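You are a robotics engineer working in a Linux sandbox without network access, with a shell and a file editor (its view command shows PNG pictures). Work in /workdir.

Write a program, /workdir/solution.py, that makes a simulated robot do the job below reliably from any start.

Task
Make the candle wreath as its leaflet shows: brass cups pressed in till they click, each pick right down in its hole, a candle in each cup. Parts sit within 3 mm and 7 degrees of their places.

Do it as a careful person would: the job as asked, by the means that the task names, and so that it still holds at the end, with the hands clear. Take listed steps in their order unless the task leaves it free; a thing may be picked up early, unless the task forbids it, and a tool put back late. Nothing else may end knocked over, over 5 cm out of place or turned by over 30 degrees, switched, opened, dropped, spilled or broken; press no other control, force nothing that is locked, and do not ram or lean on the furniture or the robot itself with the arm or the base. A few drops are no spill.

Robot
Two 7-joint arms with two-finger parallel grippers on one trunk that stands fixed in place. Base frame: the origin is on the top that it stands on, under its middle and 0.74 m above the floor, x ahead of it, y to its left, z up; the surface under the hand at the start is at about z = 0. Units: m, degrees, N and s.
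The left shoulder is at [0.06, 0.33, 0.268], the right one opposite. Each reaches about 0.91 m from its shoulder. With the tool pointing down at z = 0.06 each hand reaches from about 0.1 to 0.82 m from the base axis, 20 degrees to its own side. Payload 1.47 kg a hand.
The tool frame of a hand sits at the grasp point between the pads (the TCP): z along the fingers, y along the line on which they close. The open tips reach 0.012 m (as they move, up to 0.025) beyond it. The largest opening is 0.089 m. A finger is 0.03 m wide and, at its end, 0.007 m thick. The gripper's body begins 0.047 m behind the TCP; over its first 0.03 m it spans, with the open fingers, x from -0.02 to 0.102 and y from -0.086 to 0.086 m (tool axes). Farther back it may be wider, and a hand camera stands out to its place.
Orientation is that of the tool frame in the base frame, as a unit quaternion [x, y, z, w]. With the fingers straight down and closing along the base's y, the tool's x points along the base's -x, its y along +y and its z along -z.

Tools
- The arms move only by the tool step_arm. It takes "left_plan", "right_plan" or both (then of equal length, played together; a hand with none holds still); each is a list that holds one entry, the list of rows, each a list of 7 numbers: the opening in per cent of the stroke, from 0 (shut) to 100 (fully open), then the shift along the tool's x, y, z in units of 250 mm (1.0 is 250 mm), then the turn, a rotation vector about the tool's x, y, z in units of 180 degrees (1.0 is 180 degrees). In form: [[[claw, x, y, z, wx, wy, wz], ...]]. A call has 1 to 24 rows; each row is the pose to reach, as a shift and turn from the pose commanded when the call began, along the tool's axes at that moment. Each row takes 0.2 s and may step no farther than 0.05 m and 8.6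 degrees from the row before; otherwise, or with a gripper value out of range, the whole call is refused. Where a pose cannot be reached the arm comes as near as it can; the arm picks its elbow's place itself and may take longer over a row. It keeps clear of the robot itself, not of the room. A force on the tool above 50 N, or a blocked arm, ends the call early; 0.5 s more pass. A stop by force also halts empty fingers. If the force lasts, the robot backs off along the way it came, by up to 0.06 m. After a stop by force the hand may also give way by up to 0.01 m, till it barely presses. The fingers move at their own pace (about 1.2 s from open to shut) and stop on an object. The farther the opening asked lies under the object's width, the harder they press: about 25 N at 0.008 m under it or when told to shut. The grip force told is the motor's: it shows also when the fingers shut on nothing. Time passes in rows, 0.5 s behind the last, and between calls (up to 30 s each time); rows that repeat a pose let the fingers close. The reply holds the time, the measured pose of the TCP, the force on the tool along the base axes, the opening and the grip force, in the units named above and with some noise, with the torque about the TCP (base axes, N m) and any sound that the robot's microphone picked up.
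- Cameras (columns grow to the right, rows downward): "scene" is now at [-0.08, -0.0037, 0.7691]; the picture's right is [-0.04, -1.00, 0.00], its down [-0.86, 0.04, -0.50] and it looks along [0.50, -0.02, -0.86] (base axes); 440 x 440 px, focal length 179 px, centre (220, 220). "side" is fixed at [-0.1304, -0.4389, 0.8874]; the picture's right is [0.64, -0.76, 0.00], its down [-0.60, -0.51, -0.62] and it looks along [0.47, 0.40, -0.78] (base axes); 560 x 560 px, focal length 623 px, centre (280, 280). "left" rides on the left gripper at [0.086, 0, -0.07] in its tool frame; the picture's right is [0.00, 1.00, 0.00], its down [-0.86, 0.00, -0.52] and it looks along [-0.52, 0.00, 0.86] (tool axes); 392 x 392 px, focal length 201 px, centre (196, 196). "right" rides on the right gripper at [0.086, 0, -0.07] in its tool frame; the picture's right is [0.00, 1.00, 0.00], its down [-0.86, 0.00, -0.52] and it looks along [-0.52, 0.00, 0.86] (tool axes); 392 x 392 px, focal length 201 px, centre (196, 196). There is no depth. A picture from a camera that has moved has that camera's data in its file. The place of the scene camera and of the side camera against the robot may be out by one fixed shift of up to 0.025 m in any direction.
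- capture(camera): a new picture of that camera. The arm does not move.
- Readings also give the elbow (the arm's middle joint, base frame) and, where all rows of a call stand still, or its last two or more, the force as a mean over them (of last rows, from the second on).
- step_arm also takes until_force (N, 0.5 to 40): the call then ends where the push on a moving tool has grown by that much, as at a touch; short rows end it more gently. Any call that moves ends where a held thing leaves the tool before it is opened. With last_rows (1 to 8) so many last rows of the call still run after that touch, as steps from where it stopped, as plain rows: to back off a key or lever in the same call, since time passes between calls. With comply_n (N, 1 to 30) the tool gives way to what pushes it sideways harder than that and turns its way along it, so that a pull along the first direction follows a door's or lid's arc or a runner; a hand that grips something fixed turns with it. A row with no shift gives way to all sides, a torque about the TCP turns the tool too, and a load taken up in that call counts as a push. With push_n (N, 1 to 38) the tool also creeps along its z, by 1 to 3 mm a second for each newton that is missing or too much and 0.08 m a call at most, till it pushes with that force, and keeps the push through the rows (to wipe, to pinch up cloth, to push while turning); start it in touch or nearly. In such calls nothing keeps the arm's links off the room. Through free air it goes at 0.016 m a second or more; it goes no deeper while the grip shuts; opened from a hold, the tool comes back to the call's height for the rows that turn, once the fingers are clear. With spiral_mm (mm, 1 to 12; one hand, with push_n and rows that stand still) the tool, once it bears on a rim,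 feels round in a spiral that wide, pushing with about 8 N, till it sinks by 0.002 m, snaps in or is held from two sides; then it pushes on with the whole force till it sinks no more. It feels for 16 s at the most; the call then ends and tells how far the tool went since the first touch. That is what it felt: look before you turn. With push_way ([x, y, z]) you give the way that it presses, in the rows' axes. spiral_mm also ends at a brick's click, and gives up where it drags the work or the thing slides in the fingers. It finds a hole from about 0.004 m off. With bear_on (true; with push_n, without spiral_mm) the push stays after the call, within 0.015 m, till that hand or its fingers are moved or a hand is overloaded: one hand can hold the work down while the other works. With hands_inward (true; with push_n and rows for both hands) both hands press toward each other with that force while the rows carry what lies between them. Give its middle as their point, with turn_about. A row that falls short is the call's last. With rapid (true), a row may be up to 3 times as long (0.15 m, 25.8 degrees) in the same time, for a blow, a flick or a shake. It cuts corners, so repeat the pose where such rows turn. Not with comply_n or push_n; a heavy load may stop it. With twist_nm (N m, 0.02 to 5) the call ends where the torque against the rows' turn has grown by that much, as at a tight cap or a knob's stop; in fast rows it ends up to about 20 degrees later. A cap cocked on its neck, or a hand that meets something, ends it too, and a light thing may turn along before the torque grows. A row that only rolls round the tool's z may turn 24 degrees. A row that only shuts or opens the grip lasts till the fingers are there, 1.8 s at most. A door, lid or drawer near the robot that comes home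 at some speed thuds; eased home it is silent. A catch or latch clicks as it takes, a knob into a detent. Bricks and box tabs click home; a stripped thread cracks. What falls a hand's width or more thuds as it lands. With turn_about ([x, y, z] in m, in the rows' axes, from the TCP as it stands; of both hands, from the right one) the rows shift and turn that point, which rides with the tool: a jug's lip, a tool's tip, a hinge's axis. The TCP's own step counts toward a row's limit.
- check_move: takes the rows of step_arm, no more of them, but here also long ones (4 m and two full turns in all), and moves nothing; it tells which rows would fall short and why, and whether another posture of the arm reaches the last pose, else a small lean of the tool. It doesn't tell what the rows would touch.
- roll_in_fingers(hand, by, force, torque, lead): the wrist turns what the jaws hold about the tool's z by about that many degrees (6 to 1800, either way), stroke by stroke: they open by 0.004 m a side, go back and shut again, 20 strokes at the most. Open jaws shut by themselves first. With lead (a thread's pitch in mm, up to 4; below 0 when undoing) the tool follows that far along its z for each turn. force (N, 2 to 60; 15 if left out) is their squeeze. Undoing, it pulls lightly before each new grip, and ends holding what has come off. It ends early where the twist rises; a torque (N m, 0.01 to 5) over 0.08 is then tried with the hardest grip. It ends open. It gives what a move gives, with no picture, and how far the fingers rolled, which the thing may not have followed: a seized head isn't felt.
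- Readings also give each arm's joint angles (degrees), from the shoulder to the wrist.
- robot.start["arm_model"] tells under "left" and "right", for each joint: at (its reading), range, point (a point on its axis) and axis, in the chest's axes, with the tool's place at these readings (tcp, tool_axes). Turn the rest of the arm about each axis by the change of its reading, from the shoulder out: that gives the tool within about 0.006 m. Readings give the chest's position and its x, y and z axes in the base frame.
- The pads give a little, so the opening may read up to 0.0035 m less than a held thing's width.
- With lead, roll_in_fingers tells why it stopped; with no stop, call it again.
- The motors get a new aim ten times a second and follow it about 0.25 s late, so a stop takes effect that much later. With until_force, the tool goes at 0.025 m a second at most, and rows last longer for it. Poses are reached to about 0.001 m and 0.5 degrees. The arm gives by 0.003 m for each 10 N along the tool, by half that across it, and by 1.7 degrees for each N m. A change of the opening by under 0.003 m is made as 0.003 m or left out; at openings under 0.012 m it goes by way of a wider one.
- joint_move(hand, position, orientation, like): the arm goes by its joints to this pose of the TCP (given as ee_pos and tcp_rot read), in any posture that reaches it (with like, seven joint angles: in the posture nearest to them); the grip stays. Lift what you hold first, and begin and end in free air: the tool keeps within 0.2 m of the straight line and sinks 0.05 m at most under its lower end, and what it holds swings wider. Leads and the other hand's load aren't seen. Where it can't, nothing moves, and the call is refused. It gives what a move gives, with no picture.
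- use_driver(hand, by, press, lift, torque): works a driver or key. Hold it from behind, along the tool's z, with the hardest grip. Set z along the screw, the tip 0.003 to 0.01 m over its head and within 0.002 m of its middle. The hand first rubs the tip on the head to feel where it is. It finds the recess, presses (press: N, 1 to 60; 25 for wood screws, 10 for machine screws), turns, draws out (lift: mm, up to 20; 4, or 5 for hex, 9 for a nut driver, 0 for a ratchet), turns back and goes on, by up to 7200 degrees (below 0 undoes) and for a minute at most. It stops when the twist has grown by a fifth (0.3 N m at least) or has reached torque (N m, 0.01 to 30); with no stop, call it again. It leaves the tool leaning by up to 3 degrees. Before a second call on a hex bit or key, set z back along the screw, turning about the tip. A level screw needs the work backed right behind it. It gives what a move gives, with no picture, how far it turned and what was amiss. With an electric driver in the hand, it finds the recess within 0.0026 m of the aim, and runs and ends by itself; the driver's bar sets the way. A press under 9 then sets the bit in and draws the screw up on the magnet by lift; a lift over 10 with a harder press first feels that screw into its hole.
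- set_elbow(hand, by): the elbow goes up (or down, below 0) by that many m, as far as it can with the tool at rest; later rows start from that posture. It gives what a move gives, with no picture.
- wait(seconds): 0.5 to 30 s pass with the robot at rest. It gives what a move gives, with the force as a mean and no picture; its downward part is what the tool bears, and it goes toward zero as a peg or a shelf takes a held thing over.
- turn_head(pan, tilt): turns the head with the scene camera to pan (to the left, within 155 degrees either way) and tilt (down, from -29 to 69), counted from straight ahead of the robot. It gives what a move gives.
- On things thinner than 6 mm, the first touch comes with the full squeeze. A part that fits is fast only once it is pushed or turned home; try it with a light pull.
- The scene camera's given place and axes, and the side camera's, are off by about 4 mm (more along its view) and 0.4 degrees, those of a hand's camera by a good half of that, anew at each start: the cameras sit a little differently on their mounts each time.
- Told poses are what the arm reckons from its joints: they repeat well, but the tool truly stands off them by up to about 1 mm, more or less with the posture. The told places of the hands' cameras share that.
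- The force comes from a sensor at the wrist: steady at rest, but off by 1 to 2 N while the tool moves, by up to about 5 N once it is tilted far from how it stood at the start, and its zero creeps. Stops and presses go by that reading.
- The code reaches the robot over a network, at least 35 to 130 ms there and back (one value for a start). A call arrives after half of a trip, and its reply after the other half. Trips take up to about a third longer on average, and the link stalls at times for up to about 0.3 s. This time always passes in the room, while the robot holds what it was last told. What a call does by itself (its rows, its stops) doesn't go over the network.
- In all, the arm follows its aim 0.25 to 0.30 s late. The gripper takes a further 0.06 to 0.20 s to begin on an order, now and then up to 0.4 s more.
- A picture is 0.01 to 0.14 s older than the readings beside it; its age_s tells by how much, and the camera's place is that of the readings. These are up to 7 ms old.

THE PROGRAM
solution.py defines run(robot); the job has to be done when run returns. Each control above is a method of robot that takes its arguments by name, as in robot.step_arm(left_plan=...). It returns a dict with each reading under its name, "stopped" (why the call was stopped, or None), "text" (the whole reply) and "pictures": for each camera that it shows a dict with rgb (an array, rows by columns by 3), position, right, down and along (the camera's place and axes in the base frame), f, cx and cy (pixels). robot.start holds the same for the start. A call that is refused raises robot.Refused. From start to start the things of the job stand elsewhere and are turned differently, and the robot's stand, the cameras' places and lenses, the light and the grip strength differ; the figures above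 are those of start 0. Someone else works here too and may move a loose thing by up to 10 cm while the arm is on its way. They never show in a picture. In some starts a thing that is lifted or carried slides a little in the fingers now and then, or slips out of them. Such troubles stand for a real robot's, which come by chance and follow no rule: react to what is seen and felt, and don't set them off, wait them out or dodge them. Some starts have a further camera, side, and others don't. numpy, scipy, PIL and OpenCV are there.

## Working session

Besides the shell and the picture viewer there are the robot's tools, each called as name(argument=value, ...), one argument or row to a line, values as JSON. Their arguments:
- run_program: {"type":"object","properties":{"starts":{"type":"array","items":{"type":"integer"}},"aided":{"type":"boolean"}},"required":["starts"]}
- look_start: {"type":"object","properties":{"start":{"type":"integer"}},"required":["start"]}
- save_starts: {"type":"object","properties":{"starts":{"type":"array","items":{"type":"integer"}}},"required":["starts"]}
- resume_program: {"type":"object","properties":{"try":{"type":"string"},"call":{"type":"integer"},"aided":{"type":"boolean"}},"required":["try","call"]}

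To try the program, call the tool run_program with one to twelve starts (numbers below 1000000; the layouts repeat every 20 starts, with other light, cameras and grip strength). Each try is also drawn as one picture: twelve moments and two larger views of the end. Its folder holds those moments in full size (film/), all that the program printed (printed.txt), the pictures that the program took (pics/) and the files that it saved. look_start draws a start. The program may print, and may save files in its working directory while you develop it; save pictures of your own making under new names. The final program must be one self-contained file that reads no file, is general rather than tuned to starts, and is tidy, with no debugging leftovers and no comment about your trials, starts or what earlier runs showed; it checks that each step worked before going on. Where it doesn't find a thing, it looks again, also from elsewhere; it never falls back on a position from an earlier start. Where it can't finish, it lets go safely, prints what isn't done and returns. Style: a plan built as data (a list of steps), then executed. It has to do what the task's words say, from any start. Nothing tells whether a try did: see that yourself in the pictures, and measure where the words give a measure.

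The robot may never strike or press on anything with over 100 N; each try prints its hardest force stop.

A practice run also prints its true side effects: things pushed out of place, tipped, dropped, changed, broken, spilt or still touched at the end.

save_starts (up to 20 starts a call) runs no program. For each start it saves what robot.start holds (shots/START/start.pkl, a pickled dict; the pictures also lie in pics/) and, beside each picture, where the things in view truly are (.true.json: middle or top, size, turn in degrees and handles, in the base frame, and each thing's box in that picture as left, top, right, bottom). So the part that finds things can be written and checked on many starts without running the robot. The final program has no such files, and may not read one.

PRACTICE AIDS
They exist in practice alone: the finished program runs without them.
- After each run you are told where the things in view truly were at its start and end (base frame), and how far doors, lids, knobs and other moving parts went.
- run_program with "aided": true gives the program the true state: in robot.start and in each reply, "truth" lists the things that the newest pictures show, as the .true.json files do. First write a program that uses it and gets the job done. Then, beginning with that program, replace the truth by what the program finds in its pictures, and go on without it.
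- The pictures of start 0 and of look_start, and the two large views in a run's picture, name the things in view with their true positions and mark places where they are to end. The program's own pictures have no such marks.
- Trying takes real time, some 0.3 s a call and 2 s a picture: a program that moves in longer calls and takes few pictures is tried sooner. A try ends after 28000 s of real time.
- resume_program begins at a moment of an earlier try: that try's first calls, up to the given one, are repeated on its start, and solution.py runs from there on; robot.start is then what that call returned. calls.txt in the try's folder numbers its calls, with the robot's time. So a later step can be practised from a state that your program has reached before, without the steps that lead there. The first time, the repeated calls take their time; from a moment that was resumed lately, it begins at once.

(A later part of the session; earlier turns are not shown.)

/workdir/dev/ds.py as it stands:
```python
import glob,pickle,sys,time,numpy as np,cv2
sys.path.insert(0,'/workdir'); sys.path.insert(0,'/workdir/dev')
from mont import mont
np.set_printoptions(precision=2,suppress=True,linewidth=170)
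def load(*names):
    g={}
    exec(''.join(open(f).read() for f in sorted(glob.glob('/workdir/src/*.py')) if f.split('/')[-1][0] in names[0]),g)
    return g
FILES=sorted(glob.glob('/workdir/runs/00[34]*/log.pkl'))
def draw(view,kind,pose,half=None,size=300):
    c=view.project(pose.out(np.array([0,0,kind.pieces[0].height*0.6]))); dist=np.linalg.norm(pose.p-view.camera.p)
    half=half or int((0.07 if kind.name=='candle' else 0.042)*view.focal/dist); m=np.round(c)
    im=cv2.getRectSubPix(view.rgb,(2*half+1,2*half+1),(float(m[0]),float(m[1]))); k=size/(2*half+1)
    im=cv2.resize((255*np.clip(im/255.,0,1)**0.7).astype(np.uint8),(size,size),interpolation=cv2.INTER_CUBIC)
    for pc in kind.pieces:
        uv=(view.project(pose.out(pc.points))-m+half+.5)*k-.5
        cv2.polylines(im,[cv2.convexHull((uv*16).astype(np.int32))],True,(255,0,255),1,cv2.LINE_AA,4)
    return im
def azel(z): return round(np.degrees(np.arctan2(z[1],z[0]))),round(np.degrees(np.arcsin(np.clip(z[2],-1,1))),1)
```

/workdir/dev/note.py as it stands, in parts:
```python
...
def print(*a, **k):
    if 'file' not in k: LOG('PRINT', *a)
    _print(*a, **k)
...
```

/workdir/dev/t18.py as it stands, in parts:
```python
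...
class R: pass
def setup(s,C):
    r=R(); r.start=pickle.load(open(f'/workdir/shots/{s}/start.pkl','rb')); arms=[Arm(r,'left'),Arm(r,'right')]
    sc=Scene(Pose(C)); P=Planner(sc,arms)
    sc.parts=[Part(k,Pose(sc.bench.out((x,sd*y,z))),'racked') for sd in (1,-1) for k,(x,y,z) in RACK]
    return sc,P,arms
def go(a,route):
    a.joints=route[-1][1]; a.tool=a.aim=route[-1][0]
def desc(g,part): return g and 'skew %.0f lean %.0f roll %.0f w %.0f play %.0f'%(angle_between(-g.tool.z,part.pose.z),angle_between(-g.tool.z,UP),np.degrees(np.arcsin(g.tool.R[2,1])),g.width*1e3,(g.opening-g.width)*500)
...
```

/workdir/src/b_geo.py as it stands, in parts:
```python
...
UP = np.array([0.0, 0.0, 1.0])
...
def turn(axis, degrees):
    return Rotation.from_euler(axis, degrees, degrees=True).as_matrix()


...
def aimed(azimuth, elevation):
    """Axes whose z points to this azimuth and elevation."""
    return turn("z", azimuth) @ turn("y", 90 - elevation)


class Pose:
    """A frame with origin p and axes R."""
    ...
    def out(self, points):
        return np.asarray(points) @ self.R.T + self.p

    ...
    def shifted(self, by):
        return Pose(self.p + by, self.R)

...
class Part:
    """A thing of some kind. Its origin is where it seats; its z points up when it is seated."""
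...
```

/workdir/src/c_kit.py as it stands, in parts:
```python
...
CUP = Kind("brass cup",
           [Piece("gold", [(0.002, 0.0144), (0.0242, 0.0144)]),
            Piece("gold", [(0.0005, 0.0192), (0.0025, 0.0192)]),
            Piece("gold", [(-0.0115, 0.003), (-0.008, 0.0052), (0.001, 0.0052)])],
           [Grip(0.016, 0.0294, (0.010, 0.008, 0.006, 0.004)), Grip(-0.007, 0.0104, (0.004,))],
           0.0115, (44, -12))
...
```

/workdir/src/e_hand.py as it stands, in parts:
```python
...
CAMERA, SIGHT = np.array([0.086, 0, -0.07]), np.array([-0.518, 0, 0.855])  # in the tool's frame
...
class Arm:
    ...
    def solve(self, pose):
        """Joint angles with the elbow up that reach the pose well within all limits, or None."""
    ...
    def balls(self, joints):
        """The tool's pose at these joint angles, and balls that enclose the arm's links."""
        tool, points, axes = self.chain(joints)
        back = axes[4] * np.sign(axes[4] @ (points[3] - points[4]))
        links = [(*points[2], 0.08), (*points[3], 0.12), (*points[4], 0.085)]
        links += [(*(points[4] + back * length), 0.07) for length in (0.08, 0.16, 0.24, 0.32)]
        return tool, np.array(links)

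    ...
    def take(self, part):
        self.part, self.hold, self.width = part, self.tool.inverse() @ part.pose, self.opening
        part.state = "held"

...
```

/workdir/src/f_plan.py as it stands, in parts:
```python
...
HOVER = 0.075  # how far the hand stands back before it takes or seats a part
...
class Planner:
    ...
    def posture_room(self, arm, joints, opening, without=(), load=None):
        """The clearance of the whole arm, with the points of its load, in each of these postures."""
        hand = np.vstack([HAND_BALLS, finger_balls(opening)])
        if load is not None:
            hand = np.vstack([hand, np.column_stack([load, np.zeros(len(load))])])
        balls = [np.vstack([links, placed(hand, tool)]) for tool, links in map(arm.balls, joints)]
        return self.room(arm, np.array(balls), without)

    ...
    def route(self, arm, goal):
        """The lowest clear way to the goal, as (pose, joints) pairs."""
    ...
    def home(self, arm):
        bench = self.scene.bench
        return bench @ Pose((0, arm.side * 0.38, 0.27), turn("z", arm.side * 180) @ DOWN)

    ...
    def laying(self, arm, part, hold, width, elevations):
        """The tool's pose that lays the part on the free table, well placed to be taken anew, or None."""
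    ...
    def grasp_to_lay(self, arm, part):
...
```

run_program(
  starts=[21,38,23,24],
  aided=true,
)

```text
start 21: the program ran to its end; ended at 1363 s after 576 calls; force stops 4, the hardest at 50 N; side effects: none; picture: runs/008_start21/film.png
truly, at the start (base frame, m): red candle middle [0.485, -0.245, 0.055], turned -90.0 degrees; boxwood pick middle [0.275, -0.245, 0.045], turned -90.0 degrees; sunflower pick middle [0.45, -0.132, 0.021], turned 129.0 degrees; eucalyptus pick middle [0.345, -0.245, 0.045], turned -90.0 degrees; red candle middle [0.485, -0.175, 0.055], turned -90.0 degrees; boxwood pick middle [0.275, -0.175, 0.045], turned -90.0 degrees; check pompom pick middle [0.415, -0.245, 0.045], turned -90.0 degrees; eucalyptus pick middle [0.345, -0.175, 0.045], turned -90.0 degrees; red candle middle [0.485, 0.315, 0.055], turned -90.0 degrees; boxwood pick middle [0.275, 0.315, 0.045], turned -90.0 degrees; sunflower pick middle [0.415, 0.245, 0.039], turned -90.0 degrees; eucalyptus pick middle [0.345, 0.315, 0.045], turned -90.0 degrees; red candle middle [0.485, 0.245, 0.055], turned -90.0 degrees; boxwood pick middle [0.275, 0.245, 0.045], turned -90.0 degrees; check pompom pick middle [0.415, 0.315, 0.045], turned -90.0 degrees; eucalyptus pick middle [0.345, 0.245, 0.045], turned -90.0 degrees
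truly, at the end (base frame, m): red candle middle [0.485, -0.245, 0.055], turned -90.0 degrees; boxwood pick middle [0.483, -0.007, 0.049], turned -61.0 degrees; sunflower pick middle [0.45, -0.132, 0.021], turned 129.0 degrees; eucalyptus pick middle [0.422, -0.067, 0.049], turned -83.0 degrees; red candle middle [0.458, -0.043, 0.085], turned -90.0 degrees; boxwood pick middle [0.337, -0.068, 0.049], turned -90.0 degrees; check pompom pick middle [0.379, -0.076, 0.049], turned -90.0 degrees; eucalyptus pick middle [0.278, -0.007, 0.049], turned -90.0 degrees; red candle middle [0.302, 0.114, 0.085], turned -90.0 degrees; boxwood pick middle [0.278, 0.078, 0.049], turned -43.0 degrees; sunflower pick middle [0.415, 0.245, 0.039], turned -90.0 degrees; eucalyptus pick middle [0.338, 0.138, 0.049], turned -45.0 degrees; red candle middle [0.46, 0.114, 0.085], turned -90.0 degrees; boxwood pick middle [0.424, 0.137, 0.049], turned -97.0 degrees; check pompom pick middle [0.381, 0.146, 0.049], turned -90.0 degrees; eucalyptus pick middle [0.483, 0.077, 0.049], turned -120.0 degrees
Hole 10: the right arm was stopped on its way.
Hole 10: the right arm was stopped on its way.
Hole 10: the right arm was stopped on its way.
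Hole 10: the right arm was stopped on its way.
Hole 10: the right arm was stopped on its way.
Hole 10: the right arm was stopped on its way.
Hole 10: the right arm was stopped on its way.
Hole 10: the right arm was stopped on its way.
While standing clear: the right arm was stopped on its way.
While standing clear: the right arm was stopped on its way.
Hole 14: the right arm was stopped on its way.
Hole 14: the right arm was stopped on its way.
Hole 14: the right arm was stopped on its way.
Hole 14: the right arm was stopped on its way.
Hole 14: the right arm was stopped on its way.
Hole 14: the brass cup isn't where it was.
Hole 0: there is no way to take the sunflower pick.
Hole 0: there is no way to take the sunflower pick.
Hole 0: there is no way to take the sunflower pick.
Hole 0: there is no way to take the sunflower pick.
Hole 0: there is no way to take the sunflower pick.
Hole 0: there is no way to take the sunflower pick.
Hole 0: there is no way to take the sunflower pick.
Hole 0: there is no way to take the sunflower pick.
Hole 8: there is no way to take the sunflower pick.
Hole 8: there is no way to take the sunflower pick.
Hole 8: there is no way to take the sunflower pick.
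Hole 8: there is no way to take the sunflower pick.
Hole 8: there is no way to take the sunflower pick.
Hole 8: there is no way to take the sunflower pick.
Hole 8: there is no way to take the sunflower pick.
Hole 8: there is no way to take the sunflower pick.
Not done: the brass cup at hole 10.
Not done: the sunflower pick at hole 0.
Not done: the sunflower pick at hole 8.
Not done: the candle at hole 10.

start 38: the program ran to its end; ended at 723 s after 368 calls; force stops 0; side effects: none; picture: runs/008_start38/film.png
truly, at the start (base frame, m): red candle middle [0.485, -0.195, 0.055], turned -90.0 degrees; boxwood pick middle [0.275, -0.195, 0.045], turned -90.0 degrees; sunflower pick middle [0.415, -0.125, 0.039], turned -90.0 degrees; eucalyptus pick middle [0.345, -0.195, 0.045], turned -90.0 degrees; red candle middle [0.485, -0.125, 0.055], turned -90.0 degrees; boxwood pick middle [0.275, -0.125, 0.045], turned -90.0 degrees; check pompom pick middle [0.415, -0.195, 0.045], turned -90.0 degrees; eucalyptus pick middle [0.345, -0.125, 0.045], turned -90.0 degrees; red candle middle [0.485, 0.365, 0.055], turned -90.0 degrees; boxwood pick middle [0.275, 0.365, 0.045], turned -90.0 degrees; sunflower pick middle [0.415, 0.295, 0.039], turned -90.0 degrees; eucalyptus pick middle [0.345, 0.365, 0.045], turned -90.0 degrees; red candle middle [0.485, 0.295, 0.055], turned -90.0 degrees; boxwood pick middle [0.268, 0.231, 0.024], turned 84.0 degrees; check pompom pick middle [0.415, 0.365, 0.045], turned -90.0 degrees; eucalyptus pick middle [0.345, 0.295, 0.045], turned -90.0 degrees
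truly, at the end (base frame, m): red candle middle [0.458, 0.007, 0.085], turned -90.0 degrees; boxwood pick middle [0.337, -0.017, 0.049], turned -136.0 degrees; sunflower pick middle [0.491, 0.084, 0.043], turned -8.0 degrees; eucalyptus pick middle [0.422, -0.018, 0.049], turned -60.0 degrees; red candle middle [0.301, 0.007, 0.085], turned -90.0 degrees; boxwood pick middle [0.278, 0.128, 0.049], turned -60.0 degrees; check pompom pick middle [0.379, -0.026, 0.049], turned -90.0 degrees; eucalyptus pick middle [0.277, 0.042, 0.049], turned -119.0 degrees; red candle middle [0.302, 0.164, 0.085], turned -90.0 degrees; boxwood pick middle [0.423, 0.187, 0.049], turned -90.0 degrees; sunflower pick middle [0.268, 0.085, 0.043], turned -8.0 degrees; eucalyptus pick middle [0.338, 0.187, 0.049], turned -128.0 degrees; red candle middle [0.458, 0.164, 0.085], turned -90.0 degrees; boxwood pick middle [0.482, 0.042, 0.049], turned -126.0 degrees; check pompom pick middle [0.379, 0.196, 0.049], turned -172.0 degrees; eucalyptus pick middle [0.482, 0.128, 0.049], turned -70.0 degrees

start 23: the program ran to its end; ended at 1185 s after 457 calls; force stops 0; side effects: none; picture: runs/008_start23/film.png
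truly, at the start (base frame, m): red candle middle [0.435, -0.345, 0.055], turned -90.0 degrees; boxwood pick middle [0.225, -0.345, 0.045], turned -90.0 degrees; sunflower pick middle [0.365, -0.275, 0.039], turned -90.0 degrees; eucalyptus pick middle [0.295, -0.345, 0.045], turned -90.0 degrees; red candle middle [0.435, -0.275, 0.055], turned -90.0 degrees; boxwood pick middle [0.225, -0.275, 0.045], turned -90.0 degrees; check pompom pick middle [0.365, -0.345, 0.045], turned -90.0 degrees; eucalyptus pick middle [0.295, -0.275, 0.045], turned -90.0 degrees; red candle middle [0.435, 0.215, 0.055], turned -90.0 degrees; boxwood pick middle [0.225, 0.215, 0.045], turned -90.0 degrees; sunflower pick middle [0.365, 0.145, 0.039], turned -90.0 degrees; eucalyptus pick middle [0.295, 0.215, 0.045], turned -90.0 degrees; red candle middle [0.435, 0.145, 0.055], turned -90.0 degrees; boxwood pick middle [0.225, 0.145, 0.045], turned -90.0 degrees; check pompom pick middle [0.365, 0.215, 0.045], turned -90.0 degrees; eucalyptus pick middle [0.295, 0.145, 0.045], turned -90.0 degrees
truly, at the end (base frame, m): red candle middle [0.435, -0.345, 0.055], turned -90.0 degrees; boxwood pick middle [0.433, -0.107, 0.049], turned -36.0 degrees; sunflower pick middle [0.441, -0.065, 0.043], turned -76.0 degrees; eucalyptus pick middle [0.372, -0.168, 0.049], turned -87.0 degrees; red candle middle [0.435, -0.275, 0.055], turned -90.0 degrees; boxwood pick middle [0.288, -0.168, 0.049], turned -90.0 degrees; check pompom pick middle [0.33, -0.176, 0.049], turned -90.0 degrees; eucalyptus pick middle [0.227, -0.108, 0.049], turned -91.0 degrees; red candle middle [0.435, 0.215, 0.055], turned -90.0 degrees; boxwood pick middle [0.228, -0.022, 0.049], turned -90.0 degrees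; sunflower pick middle [0.219, -0.065, 0.043], turned -8.0 degrees; eucalyptus pick middle [0.287, 0.037, 0.049], turned -90.0 degrees; red candle middle [0.435, 0.145, 0.055], turned -90.0 degrees; boxwood pick middle [0.372, 0.037, 0.049], turned -90.0 degrees; check pompom pick middle [0.33, 0.046, 0.049], turned -172.0 degrees; eucalyptus pick middle [0.432, -0.022, 0.049], turned -90.0 degrees
Hole 2: it found no way there; nothing moved.
Hole 2: it found no way there; nothing moved.
Hole 2: it found no way there; nothing moved.
Hole 2: it found no way there; nothing moved.
Hole 2: it found no way there; nothing moved.
Hole 2: it found no way there; nothing moved.
Hole 2: it found no way there; nothing moved.
Hole 2: it found no way there; nothing moved.
While standing clear: it found no way there; nothing moved.
While standing clear: it found no way there; nothing moved.
Hole 6: the fingers met something on their way to the brass cup.
Hole 6: it found no way there; nothing moved.
Hole 6: it found no way there; nothing moved.
Hole 6: it found no way there; nothing moved.
Hole 6: it found no way there; nothing moved.
Hole 6: it found no way there; nothing moved.
Hole 6: it found no way there; nothing moved.
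Hole 6: it found no way there; nothing moved.
While standing clear: it found no way there; nothing moved.
While standing clear: it found no way there; nothing moved.
Hole 10: the brass cup left the fingers.
Hole 10: the brass cup left the fingers.
Hole 10: there is no way to take the brass cup.
Hole 10: there is no way to take the brass cup.
Hole 10: there is no way to take the brass cup.
Hole 10: there is no way to take the brass cup.
Hole 10: there is no way to take the brass cup.
Hole 10: there is no way to take the brass cup.
Hole 14: there is no way to take the brass cup.
Hole 14: there is no way to take the brass cup.
Hole 14: there is no way to take the brass cup.
Hole 14: there is no way to take the brass cup.
Hole 14: there is no way to take the brass cup.
Hole 14: there is no way to take the brass cup.
Hole 14: there is no way to take the brass cup.
Hole 14: there is no way to take the brass cup.
Not done: the brass cup at hole 2.
Not done: the brass cup at hole 6.
Not done: the brass cup at hole 10.
Not done: the brass cup at hole 14.
Not done: the candle at hole 2.
Not done: the candle at hole 6.
Not done: the candle at hole 10.
Not done: the candle at hole 14.

start 24: the program ran to its end; ended at 703 s after 372 calls; force stops 0; side effects: none; picture: runs/008_start24/film.png
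truly, at the start (base frame, m): red candle middle [0.485, -0.245, 0.055], turned -90.0 degrees; boxwood pick middle [0.275, -0.245, 0.045], turned -90.0 degrees; sunflower pick middle [0.415, -0.175, 0.039], turned -90.0 degrees; eucalyptus pick middle [0.345, -0.245, 0.045], turned -90.0 degrees; red candle middle [0.485, -0.175, 0.055], turned -90.0 degrees; boxwood pick middle [0.275, -0.175, 0.045], turned -90.0 degrees; check pompom pick middle [0.415, -0.245, 0.045], turned -90.0 degrees; eucalyptus pick middle [0.345, -0.175, 0.045], turned -90.0 degrees; red candle middle [0.485, 0.315, 0.055], turned -90.0 degrees; boxwood pick middle [0.275, 0.315, 0.045], turned -90.0 degrees; sunflower pick middle [0.415, 0.245, 0.039], turned -90.0 degrees; eucalyptus pick middle [0.345, 0.315, 0.045], turned -90.0 degrees; red candle middle [0.485, 0.245, 0.055], turned -90.0 degrees; boxwood pick middle [0.275, 0.245, 0.045], turned -90.0 degrees; check pompom pick middle [0.415, 0.315, 0.045], turned -90.0 degrees; eucalyptus pick middle [0.345, 0.245, 0.045], turned -90.0 degrees
truly, at the end (base frame, m): red candle middle [0.457, -0.043, 0.085], turned -90.0 degrees; boxwood pick middle [0.482, -0.007, 0.049], turned -44.0 degrees; sunflower pick middle [0.268, 0.037, 0.043], turned -8.0 degrees; eucalyptus pick middle [0.421, -0.067, 0.049], turned -45.0 degrees; red candle middle [0.299, -0.042, 0.085], turned -90.0 degrees; boxwood pick middle [0.336, -0.066, 0.049], turned -108.0 degrees; check pompom pick middle [0.378, -0.075, 0.049], turned -90.0 degrees; eucalyptus pick middle [0.277, -0.006, 0.049], turned -120.0 degrees; red candle middle [0.302, 0.115, 0.085], turned -90.0 degrees; boxwood pick middle [0.277, 0.079, 0.049], turned -45.0 degrees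; sunflower pick middle [0.49, 0.035, 0.043], turned 0.0 degrees; eucalyptus pick middle [0.337, 0.139, 0.049], turned -60.0 degrees; red candle middle [0.459, 0.114, 0.085], turned -90.0 degrees; boxwood pick middle [0.422, 0.138, 0.049], turned -87.0 degrees; check pompom pick middle [0.379, 0.147, 0.049], turned -90.0 degrees; eucalyptus pick middle [0.481, 0.078, 0.049], turned -120.0 degrees
```

```bash
cd /workdir; for s in 21 38 23 24; do ls -la --time-style=full-iso runs/008_start$s/log.txt; done; grep -vE "^\[[0-9 ]+\] (pick racked|seat|check)" runs/008_start21/log.txt | cut -c1-170 | head -90
```

```text
-rw-r--r-- 1 agent agent 17898 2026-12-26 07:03:23.524442387 +0000 runs/008_start21/log.txt
-rw-r--r-- 1 agent agent 14097 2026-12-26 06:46:22.126582057 +0000 runs/008_start38/log.txt
-rw-r--r-- 1 agent agent 13337 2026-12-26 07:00:34.613545042 +0000 runs/008_start23/log.txt
-rw-r--r-- 1 agent agent 13790 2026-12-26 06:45:27.776372692 +0000 runs/008_start24/log.txt
[36 64] examine brass cup (54.1 -417.1 18.7) az-99 el-11.6 0.82 0.94
[42 75] examine brass cup (-59.5 -414.5 18.1) az-89 el-9.1 0.83 0.94
[49 88] examine sunflower pick (62.9 -169.4 15.2) az21 el24.5 0.75 0.97
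[56 106] examine brass cup (-40.3 425.6 18.3) az92 el-11.6 0.83 0.92
[62 117] examine brass cup (79.8 415.4 18.7) az84 el-10.9 0.85 0.93
[62 117] == step 0 brass cup 2
[65 127] pick loose (80.1 415.4 18.6) moved (0.3 0.0 -0.1) 0.84 0.89 
[68 133] grip left opening 0.0293 skew 90 lean 11 F [-0.5, -0.3, 0.3]
[72 148] lay (-0.5 499.1 12.4) az-89 el44.0 off -1.1 lean 44 F [-1.2, -0.9, 0.4]
[81 162] examine brass cup (2.2 500.3 10.3) az-90 el43.8 0.88 0.96
[84 169] pick loose (-40.1 425.2 18.3) moved (0.2 -0.5 0.0) 0.87 0.88 
[87 175] grip left opening 0.0288 skew 90 lean 12 F [-0.2, -0.2, 0.0]
[91 190] lay (80.1 499.6 11.3) az-89 el44.2 off -2.2 lean 44 F [-0.9, -0.9, 0.2]
[100 204] examine brass cup (77.7 501.2 10.2) az-109 el45.2 0.87 0.96
[103 209] pick loose (77.5 500.0 10.1) moved (-0.3 -1.2 -0.2) 0.91 0.96 
[106 215] grip left opening 0.0288 skew 0 lean 45 F [1.2, -0.4, -1.3]
[111 223] hand moved (-0.0 0.1 2.9) tilt 0.4 0.98 0.85 op 0.0288 
[113 230]    ! step_arm 5 heard None stopped stopped in row 17 (left hand): the force on the tool changed by as much as was asked; the commanded pose now l
[113 230] touch at (-0.2 -0.9 0.5) F [-1.0, -0.9, 1.1] True
[114 233]    ! step_arm 18 heard snap stopped stopped in row 12 (left hand): the force on the tool changed by as much as was asked; the commanded pose now l
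[114 233] press at (-1.3 -1.7 -3.6) F [-2.8, -2.1, 0.8] True
[116 238] == step 1 brass cup 6
[121 243] pick loose (2.5 499.2 10.1) moved (0.3 -1.1 -0.2) 0.89 0.96 
[124 249] grip left opening 0.0283 skew 1 lean 46 F [0.9, 0.0, -0.9]
[128 254] hand moved (-0.1 0.1 3.1) tilt 0.2 0.98 0.79 op 0.0283 
[130 261]    ! step_arm 5 heard None stopped stopped in row 16 (left hand): the force on the tool changed by as much as was asked; the commanded pose now l
[130 261] touch at (0.4 -0.7 0.5) F [-0.1, -1.9, 0.1] True
[131 264]    ! step_arm 18 heard snap stopped stopped in row 13 (left hand): the force on the tool changed by as much as was asked; the commanded pose now l
[131 264] press at (-0.2 -1.8 -4.4) F [0.0, -3.5, -1.1] True
[133 268] == step 2 brass cup 10
[137 279] pick loose (-59.8 -414.6 18.0) moved (-0.3 -0.1 -0.1) 0.77 0.89 
[140 285] grip right opening 0.0288 skew 90 lean 9 F [-0.2, 0.0, 0.3]
[142 294]    ! joint_move None heard None stopped stopped (right hand): the force on the tool passed its limit at 50 N (the readings are from after the stop); t
[142 294] PRINT Hole 10: the right arm was stopped on its way.
[144 302]    ! joint_move None heard None stopped stopped (right hand): the arm was blocked; the commanded pose is now the measured one
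[144 302] PRINT Hole 10: the right arm was stopped on its way.
[145 307]    ! joint_move None heard None stopped stopped (right hand): the force on the tool passed its limit at 50 N (the readings are from after the stop); t
[145 307] PRINT Hole 10: the right arm was stopped on its way.
[146 311]    ! joint_move None heard None stopped stopped (right hand): the arm was blocked; the commanded pose is now the measured one
[146 311] PRINT Hole 10: the right arm was stopped on its way.
[147 316]    ! joint_move None heard None stopped stopped (right hand): the arm was blocked (hand on something outside); the commanded pose is now the measured 
[147 316] PRINT Hole 10: the right arm was stopped on its way.
[148 321]    ! joint_move None heard None stopped stopped (right hand): the arm was blocked; the commanded pose is now the measured one
[148 321] PRINT Hole 10: the right arm was stopped on its way.
[149 326]    ! joint_move None heard None stopped stopped (right hand): the arm was blocked; the commanded pose is now the measured one
[149 326] PRINT Hole 10: the right arm was stopped on its way.
[150 330]    ! joint_move None heard None stopped stopped (right hand): the arm was blocked; the commanded pose is now the measured one
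[150 330] PRINT Hole 10: the right arm was stopped on its way.
[151 335]    ! joint_move None heard None stopped stopped (right hand): the force on the tool passed its limit at 50 N (the readings are from after the stop); t
[151 335] PRINT While standing clear: the right arm was stopped on its way.
[152 339]    ! joint_move None heard None stopped stopped (right hand): the arm was blocked; the commanded pose is now the measured one
[152 339] PRINT While standing clear: the right arm was stopped on its way.
[153 343] == step 3 brass cup 14
[156 349] pick loose (53.6 -415.4 18.9) moved (-0.5 1.8 0.2) 0.82 0.89 
[159 354] grip right opening 0.0293 skew 90 lean 12 F [-0.4, 0.2, 0.4]
[161 363]    ! joint_move None heard None stopped stopped (right hand): the force on the tool passed its limit at 50 N (the readings are from after the stop); t
[161 363] PRINT Hole 14: the right arm was stopped on its way.
[163 369]    ! joint_move None heard None stopped stopped (right hand): the arm was blocked; the commanded pose is now the measured one
[163 369] PRINT Hole 14: the right arm was stopped on its way.
[164 372]    ! joint_move None heard None stopped stopped (right hand): the arm was blocked; the commanded pose is now the measured one
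[164 372] PRINT Hole 14: the right arm was stopped on its way.
[166 378]    ! joint_move None heard None stopped stopped (right hand): the arm was blocked; the commanded pose is now the measured one
[166 378] PRINT Hole 14: the right arm was stopped on its way.
[167 382]    ! joint_move None heard None stopped stopped (right hand): the arm was blocked; the commanded pose is now the measured one
[167 382] PRINT Hole 14: the right arm was stopped on its way.
[170 391] lay (4.5 -498.4 13.8) az119 el44.0 off 0.3 lean 54 F [0.2, 0.6, 0.9]
[179 405] examine brass cup (5.6 -501.1 9.7) az114 el44.4 0.82 0.96
[182 412] pick held (53.2 -414.7 18.4) moved (0.0 0.3 0.0) 0.00 0.99 
[182 412] PRINT Hole 14: the brass cup isn't where it was.
[194 434] examine brass cup (31.9 -527.2 9.6) az118 el45.3 0.89 0.89
[197 439] pick loose (4.6 -501.0 9.6) moved (-1.0 0.1 -0.1) 0.94 0.89 
[200 445] grip right opening 0.0288 skew 6 lean 40 F [-1.1, -0.9, -0.3]
[204 451] hand moved (-0.1 0.1 -0.3) tilt 0.1 0.99 0.83 op 0.0288 
[206 459]    ! step_arm 5 heard None stopped stopped in row 16 (right hand): the force on the tool changed by as much as was asked; the commanded pose now 
[206 459] touch at (0.2 1.0 1.6) F [-1.2, 0.5, 1.6] True
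[207 462]    ! step_arm 18 heard snap stopped stopped in row 12 (right hand): the force on the tool changed by as much as was asked; the commanded pose now 
[207 462] press at (-0.3 1.4 -0.4) F [-2.3, 1.6, 1.5] True
[209 466] == step 4 boxwood pick 3
[216 477] grip left opening 0.0367 skew 6 lean 6 F [-0.2, 0.1, -0.4]
[219 481] hand moved (-0.2 0.2 0.8) tilt 0.9 0.95 0.92 op 0.0367  TRUE-est (-1.3 0.5 0.3) tilt 0
[221 490]    ! step_arm 5 heard None stopped stopped in row 22 (left hand): the force on the tool changed by as much as was asked; the commanded pose now l
[221 490] touch at (1.0 -0.3 -0.8) F [-0.5, -0.1, 0.0] True
[224 493] == step 5 boxwood pick 7
[230 502] grip left opening 0.036 skew 6 lean 6 F [-0.5, -0.1, -0.1]
[233 508] hand moved (-0.2 0.2 -0.2) tilt 1.0 0.94 0.52 op 0.036  TRUE-est (-0.4 -0.1 -0.3) tilt 0
[235 516]    ! step_arm 5 heard None stopped stopped in row 20 (left hand): the force on the tool changed by as much as was asked; the commanded pose now l
[235 516] touch at (0.2 -0.2 0.3) F [-0.4, -0.1, 0.3] True
[238 519] == step 6 boxwood pick 11
[245 531] grip right opening 0.0367 skew 0 lean 0 F [-0.7, -0.1, -0.1]
[248 536] hand moved (-0.3 0.1 1.6) tilt 0.3 0.95 0.93 op 0.0367  TRUE-est (1.6 0.3 2.0) tilt 0
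```

```bash
cd /workdir; grep -vE "^\[[0-9 ]+\] (pick racked|seat|check)" runs/008_start23/log.txt | cut -c1-170 | grep -v "found no way" | head -70
```

```text
[36 63] examine brass cup (-53.5 -406.5 12.5) az-147 el88.4 0.94 0.97
[42 72] examine brass cup (52.4 -413.7 10.5) az-150 el44.3 0.90 0.96
[49 84] examine brass cup (83.9 410.8 18.0) az89 el-11.4 0.84 0.93
[55 93] examine brass cup (-29.4 420.3 17.8) az88 el-9.6 0.80 0.91
[55 93] == step 0 brass cup 2
[58 100] pick loose (83.5 410.2 18.1) moved (-0.4 -0.6 0.1) 0.81 0.89 
[61 106] grip left opening 0.0292 skew 103 lean 1 F [0.1, -0.1, 0.1]
[74 134] == step 1 brass cup 6
[77 141] pick loose (-29.8 419.2 18.0) moved (-0.4 -1.1 0.1) 0.82 0.89 
[79 144]    ! step_arm 5 heard None stopped stopped in row 8 (left hand): the force on the tool changed by as much as was asked; the commanded pose now li
[79 144] PRINT Hole 6: the fingers met something on their way to the brass cup.
[83 162] lay (0.1 499.7 5.6) az-90 el43.9 off -7.8 lean 57 F [1.6, -0.2, 0.4]
[92 176] examine brass cup (2.9 477.8 -85.2) az58 el10.0 0.00 0.00
[100 187] examine brass cup (-78.3 469.7 18.8) az-44 el-19.5 0.79 0.85
[106 195] examine brass cup (-29.5 418.7 18.4) az89 el-10.2 0.81 0.90
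[109 208] pick loose (-29.3 417.9 18.5) moved (0.2 -0.8 0.1) 0.81 0.88 
[112 214] grip left opening 0.0296 skew 103 lean 24 F [0.1, 0.1, 0.6]
[124 236] == step 2 brass cup 10
[127 241] pick loose (-53.3 -406.2 12.5) moved (0.1 0.3 -0.1) 0.95 0.96 
[130 246] grip right opening 0.0289 skew 6 lean 7 F [-0.1, 0.1, 0.7]
[132 251]    ! joint_move None heard None stopped stopped (right hand): the held thing left the tool; the commanded pose is now the measured one
[132 251] PRINT Hole 10: the brass cup left the fingers.
[135 263] lay (-0.0 499.6 12.0) az-90 el44.1 off -1.4 lean 57 F [1.5, -0.1, 0.9]
[138 269] PRINT Hole 10: the brass cup left the fingers.
[150 289] examine brass cup (-23.3 -252.9 38.9) az159 el43.6 0.93 0.92
[184 349] examine brass cup (-1.8 500.9 10.1) az-93 el44.3 0.87 0.96
[185 353] PRINT Hole 10: there is no way to take the brass cup.
[193 384] examine brass cup (-23.4 -253.1 38.4) az163 el43.8 0.94 0.93
[193 384] PRINT Hole 10: there is no way to take the brass cup.
[201 420] examine brass cup (-23.6 -253.1 38.1) az163 el44.0 0.94 0.94
[201 420] PRINT Hole 10: there is no way to take the brass cup.
[209 461] examine brass cup (-23.8 -253.0 38.4) az162 el46.8 0.93 0.88
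[209 461] PRINT Hole 10: there is no way to take the brass cup.
[217 503] examine brass cup (-23.5 -253.1 38.6) az161 el45.7 0.92 0.87
[217 503] PRINT Hole 10: there is no way to take the brass cup.
[225 541] examine brass cup (-23.5 -252.9 38.3) az164 el44.6 0.93 0.93
[225 541] PRINT Hole 10: there is no way to take the brass cup.
[226 570] == step 3 brass cup 14
[226 570] PRINT Hole 14: there is no way to take the brass cup.
[234 604] examine brass cup (-23.4 -253.1 38.2) az164 el44.6 0.93 0.93
[234 604] PRINT Hole 14: there is no way to take the brass cup.
[242 643] examine brass cup (-23.7 -252.9 38.4) az162 el47.0 0.92 0.88
[242 643] PRINT Hole 14: there is no way to take the brass cup.
[250 678] examine brass cup (-23.5 -252.8 38.3) az164 el44.4 0.93 0.93
[250 678] PRINT Hole 14: there is no way to take the brass cup.
[258 718] examine brass cup (-23.5 -253.0 38.8) az161 el46.0 0.93 0.87
[258 718] PRINT Hole 14: there is no way to take the brass cup.
[266 756] examine brass cup (-23.4 -253.3 38.5) az162 el43.2 0.93 0.93
[266 756] PRINT Hole 14: there is no way to take the brass cup.
[274 792] examine brass cup (-23.6 -252.8 38.0) az164 el44.6 0.94 0.93
[274 792] PRINT Hole 14: there is no way to take the brass cup.
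[282 829] examine brass cup (-23.5 -252.9 38.5) az164 el44.4 0.93 0.93
[282 829] PRINT Hole 14: there is no way to take the brass cup.
[283 859] == step 4 boxwood pick 3
[289 868] grip left opening 0.0366 skew 6 lean 6 F [0.6, -0.2, 0.3]
[292 873] hand moved (-0.4 -0.1 -0.5) tilt 1.1 0.94 0.82 op 0.0366  TRUE-est (-0.5 -0.6 -0.3) tilt 0
[294 881]    ! step_arm 5 heard None stopped stopped in row 20 (left hand): the force on the tool changed by as much as was asked; the commanded pose now l
[294 881] touch at (0.6 -0.5 -0.0) F [1.5, -0.4, 0.7] True
[297 884] == step 5 boxwood pick 7
[303 894] grip left opening 0.0366 skew 18 lean 18 F [0.3, -0.2, 0.5]
[306 898] hand moved (-0.1 -0.1 -0.2) tilt 0.4 0.00 0.00 op 0.0366  TRUE-est (0.4 -0.4 -0.0) tilt 0
[308 906]    ! step_arm 5 heard None stopped stopped in row 21 (left hand): the force on the tool changed by as much as was asked; the commanded pose now l
[308 906] touch at (0.5 -0.6 -0.5) F [0.5, 0.5, 0.6] True
[311 910] == step 6 boxwood pick 11
[318 922] grip right opening 0.0366 skew 18 lean 18 F [-0.1, 0.0, 0.2]
[321 926] hand moved (-0.4 -0.1 -0.8) tilt 1.1 0.96 0.70 op 0.0366  TRUE-est (-1.2 0.2 -0.6) tilt 0
[323 934]    ! step_arm 5 heard None stopped stopped in row 20 (right hand): the force on the tool changed by as much as was asked; the commanded pose now 
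[323 934] touch at (0.1 -0.1 0.9) F [-0.1, -0.6, 0.8] True
[326 938] == step 7 boxwood pick 15
[332 947] grip right opening 0.0366 skew 18 lean 18 F [0.2, -0.3, 0.7]
```

```bash
cd /workdir; sed -n '138,152p' runs/008_start21/calls.txt; ls runs/008_start21/film runs/008_start21/pics | head -40; sed -n '58,75p' runs/008_start23/calls.txt
```

```text
138 280.4 s step_arm
139 283.4 s step_arm
140 284.8 s step_arm
141 287.0 s step_arm
142 294.1 s joint_move
143 297.1 s step_arm
144 302.1 s joint_move
145 306.9 s joint_move
146 311.2 s joint_move
147 316.1 s joint_move
148 320.8 s joint_move
149 325.6 s joint_move
150 330.1 s joint_move
151 335.1 s joint_move
152 339.4 s joint_move
runs/008_start21/film:
00_0s.png
01_42s.png
02_96s.png
03_142s.png
04_200s.png
05_316s.png
06_438s.png
07_673s.png
08_788s.png
09_939s.png
10_1194s.png
11_1363s.png

runs/008_start21/pics:
000_left.json
000_left.png
000_right.json
000_right.png
000_scene.json
000_scene.png
000_side.json
000_side.png
005_left.json
005_left.png
008_left.json
008_left.png
010_left.json
010_left.png
012_left.json
012_left.png
016_right.json
016_right.png
019_right.json
019_right.png
021_right.json
021_right.png
023_right.json
023_right.png
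027_left.json
58 100.1 s capture
59 101.4 s step_arm
60 104.4 s step_arm
61 105.8 s step_arm
62 108.0 s step_arm
63 113.1 s step_arm
64 133.8 s joint_move
65 139.7 s joint_move
66 140.9 s step_arm
67 140.9 s capture
68 142.2 s step_arm
69 144.4 s step_arm
70 147.4 s step_arm
71 154.4 s joint_move
72 157.0 s step_arm
73 161.6 s step_arm
74 163.0 s step_arm
75 165.6 s step_arm
```

View /workdir/runs/008_start21/film.png

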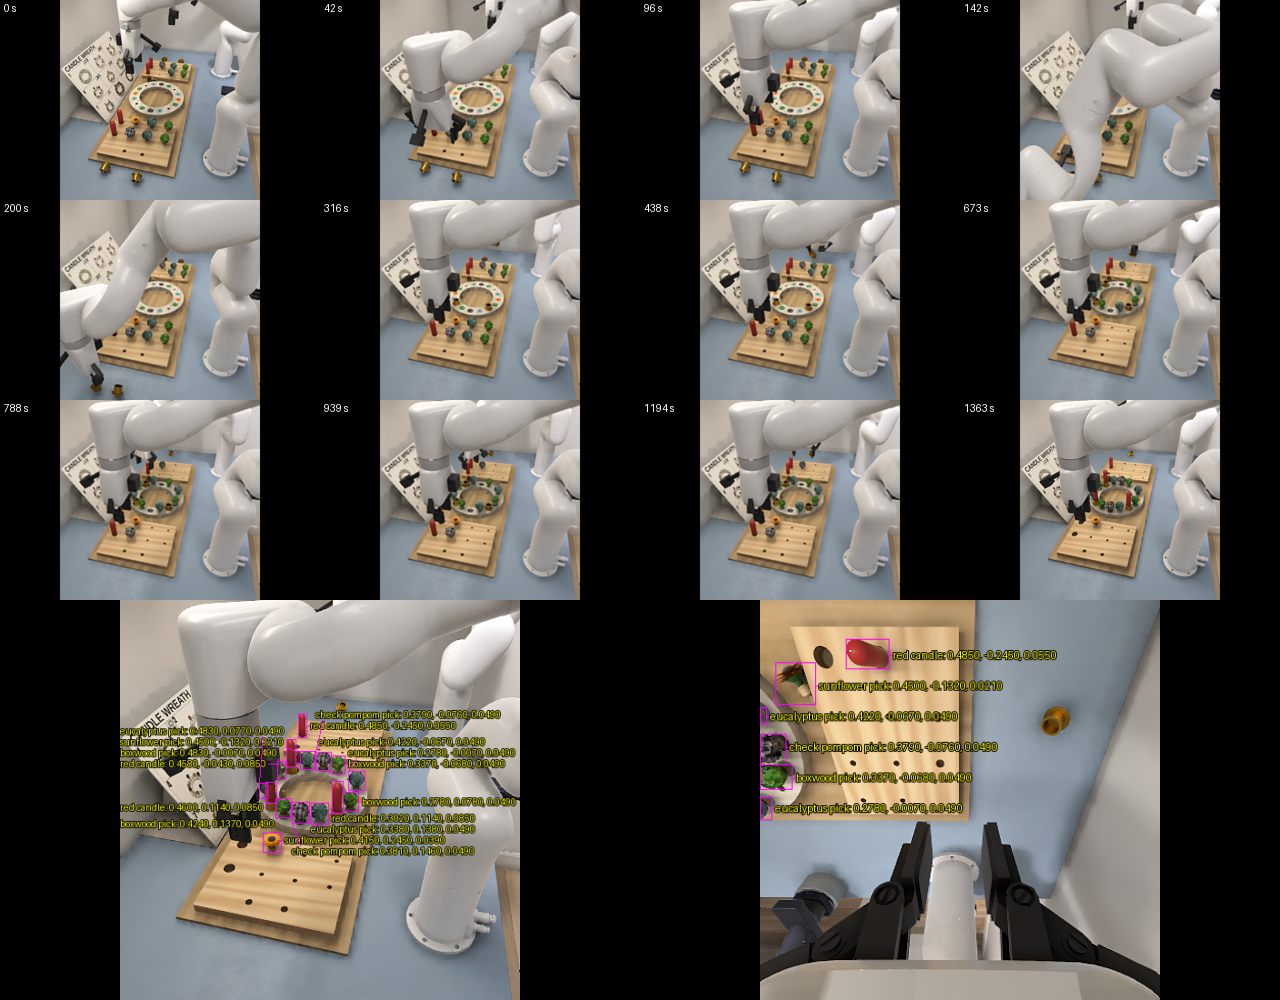

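```bash
cd /workdir; python -c "
from PIL import Image
im=Image.open('runs/008_start21/film/05_316s.png'); print(im.size); im.resize((900,900),Image.LANCZOS).save('v/a.png')"; cat dev/t18.py | head -50
```

```text
(640, 400)
from ds import *
globals().update(G:=load('abcdef'))
class R: pass
def setup(s,C):
    r=R(); r.start=pickle.load(open(f'/workdir/shots/{s}/start.pkl','rb')); arms=[Arm(r,'left'),Arm(r,'right')]
    sc=Scene(Pose(C)); P=Planner(sc,arms)
    sc.parts=[Part(k,Pose(sc.bench.out((x,sd*y,z))),'racked') for sd in (1,-1) for k,(x,y,z) in RACK]
    return sc,P,arms
def go(a,route):
    a.joints=route[-1][1]; a.tool=a.aim=route[-1][0]
def desc(g,part): return g and 'skew %.0f lean %.0f roll %.0f w %.0f play %.0f'%(angle_between(-g.tool.z,part.pose.z),angle_between(-g.tool.z,UP),np.degrees(np.arcsin(g.tool.R[2,1])),g.width*1e3,(g.opening-g.width)*500)
if __name__=='__main__':
  for f,loose in [(FILES[1],[(CUP,(81,415,19),84,-12),(CUP,(-39,426,19),93,-12),(CUP,(52.7,-419,19),-98,-12),(CUP,(-60,-415,19),-90,-12),(SUNFLOWER,(61.5,-169,15),20,21)]),(FILES[3],[(BOXWOOD,(-110,161,16),-88,20),(CUP,(-39,407,12),0,90),(CUP,(80,-411,14),-90,35),(CANDLE,(-100,-470,11),30,0)])]:
    C=pickle.load(open(f,'rb'))['C']; s=int(f.split('start')[1].split('/')[0]); sc,P,arms=setup(s,C); print(s,C)
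    sc.parts=[p for p in sc.parts if p.kind is not CUP]
    for a in arms: t=time.time(); r=P.route(a,P.home(a)); go(a,r); print('home',len(r),np.degrees(a.joints).round(),round(time.time()-t,2))
    L=[Part(k,Pose(C+np.array(p)/1e3,aimed(az,el))) for k,p,az,el in loose]; sc.parts+=L
    for part in L:
        a=arms[0] if part.pose.p[1]>C[1] else arms[1]; t=time.time()
        step=[st for st in PLAN if st.kind is part.kind][0]
        g=P.grasp_to_seat(a,part,sc.seat(step)); print(part.kind.name,a.name,'direct',desc(g,part),round(time.time()-t,1)); t=time.time()
        if part.state=='loose' and part.pose.z[2]<0.5:
            g=P.grasp_to_lay(a,part); print('     lay',desc(g,part),round(time.time()-t,1)); t=time.time()
            if g:
                hold=g.tool.inverse()@part.pose; tool=P.laying(a,part,hold,g.width,part.kind.rests); q=tool@hold
                print('     at',(q.p-C)*1e3,azel(q.z),'lean',angle_between(-tool.z,UP).round(),np.degrees(a.solve(tool)).round(),round(time.time()-t,1))
                old=part.pose; part.pose=q; g=P.grasp_to_seat(a,part,sc.seat(step)); print('     then',desc(g,part),g and np.degrees(a.solve(g.tool)).round()); part.pose=old
    t=time.time(); print([np.degrees(arms[1].solve(p)[6]).round() for p in P.viewpoints(arms[1],C+(0.05,-0.43,0.016))],time.time()-t)
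```

View /workdir/v/a.png

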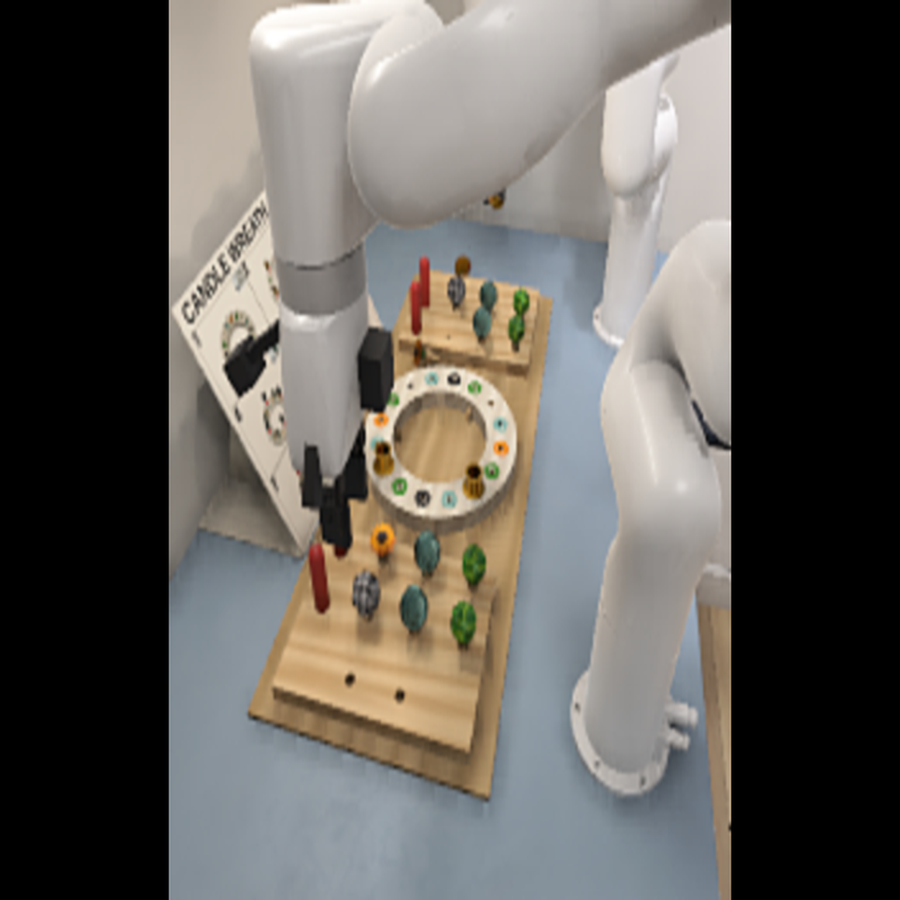

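```bash
cd /workdir; cat > dev/t20.py <<'EOF'
from t18 import *
import json
C=np.array([0.38,0.035,0]); sc,P,arms=setup(1,C); a=arms[1]
sc.parts=[p for p in sc.parts if p.kind is not CUP]
for b in arms: go(b,P.route(b,P.home(b)))
L=[Part(CUP,Pose(C+np.array(p)/1e3,aimed(az,el))) for p,az,el in [((-59.8,-414.6,18),-89,-9.1),((54.1,-417.1,18.7),-99,-11.6)]]; sc.parts+=L
part=L[0]
j=json.load(open('runs/008_start21/pics/137_right.json')); print(j)
g=P.grasp_to_lay(a,part); print(desc(g,part),g.tool.R)
for flip in (0,180):
    t=Pose(g.tool.p,g.tool.R@turn('z',flip)); a.tool=a.aim=t; a.joints=a.solve(t)
    if a.joints is None: continue
    print('cam',t.shifted(-t.z*HOVER).out(CAMERA))
    a.opening=.029; a.take(part); a.tool=t.shifted(UP*0.06); a.joints=a.solve(a.tool); 
    tool=P.laying(a,part,a.hold,a.width,part.kind.rests); r=P.route(a,tool.shifted(UP*0.05))
    print(np.degrees(a.joints).round())
    for pose,q in r:
        print(pose.p-C,azel(-pose.z),np.degrees(q).round())
        print(P.posture_room(a,np.linspace(a.joints,q,12),0.029)*1e3)
        for q2 in np.linspace(a.joints,q,7): tl,links=a.balls(q2); print('   ',(tl.p-C)*1e3,(links[2,:3]-C)*1e3,(links[1,:3]-C)*1e3)
EOF
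python dev/t20.py
```

```text
Traceback (most recent call last):
  File "/workdir/dev/t20.py", line 8, in <module>
    j=json.load(open('runs/008_start21/pics/137_right.json')); print(j)
                ~~~~^^^^^^^^^^^^^^^^^^^^^^^^^^^^^^^^^^^^^^^^
FileNotFoundError: [Errno 2] No such file or directory: 'runs/008_start21/pics/137_right.json'
```

```bash
cd /workdir; ls runs/008_start21/pics | grep json | tr '\n' ' '; sed -i "s/^j=json.*//" dev/t20.py; python dev/t20.py
```

```text
000_left.json 000_right.json 000_scene.json 000_side.json 005_left.json 008_left.json 010_left.json 012_left.json 016_right.json 019_right.json 021_right.json 023_right.json 027_left.json 030_left.json 033_right.json 036_right.json 040_right.json 042_right.json 045_right.json 048_right.json 050_right.json 053_right.json 056_right.json 058_right.json 062_right.json 066_left.json 069_left.json 071_left.json 074_left.json 076_left.json 079_left.json 083_left.json 098_left.json 101_left.json 103_left.json 107_left.json 121_left.json 124_left.json 126_left.json 129_left.json 138_left.json 150_left.json 158_left.json 168_right.json 191_right.json 213_right.json 215_right.json 217_right.json 220_right.json 225_right.json 227_right.json 229_right.json 233_right.json 237_right.json 244_right.json 254_left.json 260_left.json 266_left.json 269_left.json 275_left.json 281_left.json 285_right.json 291_right.json 297_right.json 300_right.json 306_right.json 312_right.json 316_left.json 322_left.json 328_left.json 331_left.json 337_left.json 342_left.json 346_right.json 353_right.json 358_right.json 361_right.json 368_right.json 373_right.json 376_right.json 379_right.json 381_right.json 384_right.json 386_right.json 389_right.json 391_right.json 394_right.json 397_right.json 399_right.json 402_right.json 404_right.json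 406_right.json 410_right.json 412_right.json 414_right.json 416_right.json 418_right.json 421_right.json 423_right.json 427_right.json 429_right.json 431_right.json 433_right.json 435_right.json 437_right.json 440_right.json 442_right.json 446_right.json 448_right.json 450_right.json 453_right.json 455_right.json 458_right.json 460_right.json 462_right.json 465_right.json 468_right.json 471_right.json 473_right.json 475_right.json 478_right.json 480_right.json 484_right.json 486_right.json 488_right.json 491_right.json 493_right.json 496_right.json 498_right.json 500_right.json 503_right.json 505_right.json 509_right.json 511_right.json 513_right.json 516_right.json 518_right.json 521_right.json 523_right.json 525_right.json 527_right.json 530_right.json 533_right.json 536_right.json 538_right.json 540_right.json 543_right.json 545_right.json 548_right.json 551_right.json 553_right.json 556_right.json 558_right.json 563_left.json 569_left.json 574_left.json 578_right.json 585_right.json 590_right.json 594_left.json 600_left.json 605_left.json 608_left.json 614_left.json 620_left.json 624_right.json 630_right.json 635_right.json skew 96 lean 3 roll 0 w 29 play 8 [[ 0.02 -1.   -0.  ]
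 [-1.   -0.02  0.05]
 [-0.05  0.   -1.  ]]
cam [ 0.32 -0.49  0.17]
[-17. -25.   0. 166.   5.  40.  68.]
[ 0.01 -0.49  0.09] (30, np.float64(40.0)) [ -4.  23.   0. 118. -25.  84. 160.]
[30.22 50.1  56.93 58.51 58.8  57.05 55.72 54.98 54.99 55.85 55.5  56.81]
    [ -59.44 -436.17   89.87] [-130.29 -422.93  337.77] [-393.58 -342.45  555.7 ]
    [ -51.51 -436.54   90.5 ] [ -88.9  -425.84  345.71] [-355.18 -355.66  563.57]
    [ -43.42 -441.41   90.3 ] [ -46.37 -425.77  347.97] [-315.24 -365.99  565.74]
    [ -34.29 -450.05   89.64] [  -3.66 -422.44  344.49] [-274.7  -373.16  562.19]
    [ -23.39 -461.41   88.84] [  38.27 -415.75  335.34] [-234.54 -377.04  552.97]
    [ -10.31 -474.22   88.16] [  78.45 -405.71  320.71] [-195.73 -377.64  538.26]
    [   5.09 -487.03   87.74] [ 115.92 -392.46  300.88] [-159.2  -375.07  518.35]
cam [ 0.32 -0.32  0.18]
[ -17.  -25.    0.  166.    5.   40. -112.]
[-0.   -0.5   0.08] (-90, np.float64(84.0)) [ -25.   -6.    0.  151.    9.   38. -122.]
[30.11 35.76 41.37 46.91 52.39 57.78 55.55 51.61 47.7  45.72 41.96 34.86]
    [ -59.44 -436.17   89.87] [-130.42 -422.93  337.77] [-393.73 -342.39  555.65]
    [ -48.93 -445.21   90.43] [-118.76 -431.74  338.65] [-377.82 -345.75  559.5 ]
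    [ -38.57 -454.88   90.12] [-107.26 -441.18  338.64] [-361.95 -349.91  562.45]
    [ -28.43 -465.15   88.93] [ -96.   -451.24  337.74] [-346.19 -354.86  564.47]
    [ -18.58 -476.     86.85] [ -85.06 -461.9   335.94] [-330.61 -360.57  565.57]
    [  -9.08 -487.41   83.88] [ -74.5  -473.11  333.25] [-315.29 -367.02  565.74]
    [  -0.02 -499.35   80.02] [ -64.39 -484.86  329.65] [-300.31 -374.19  564.98]
```

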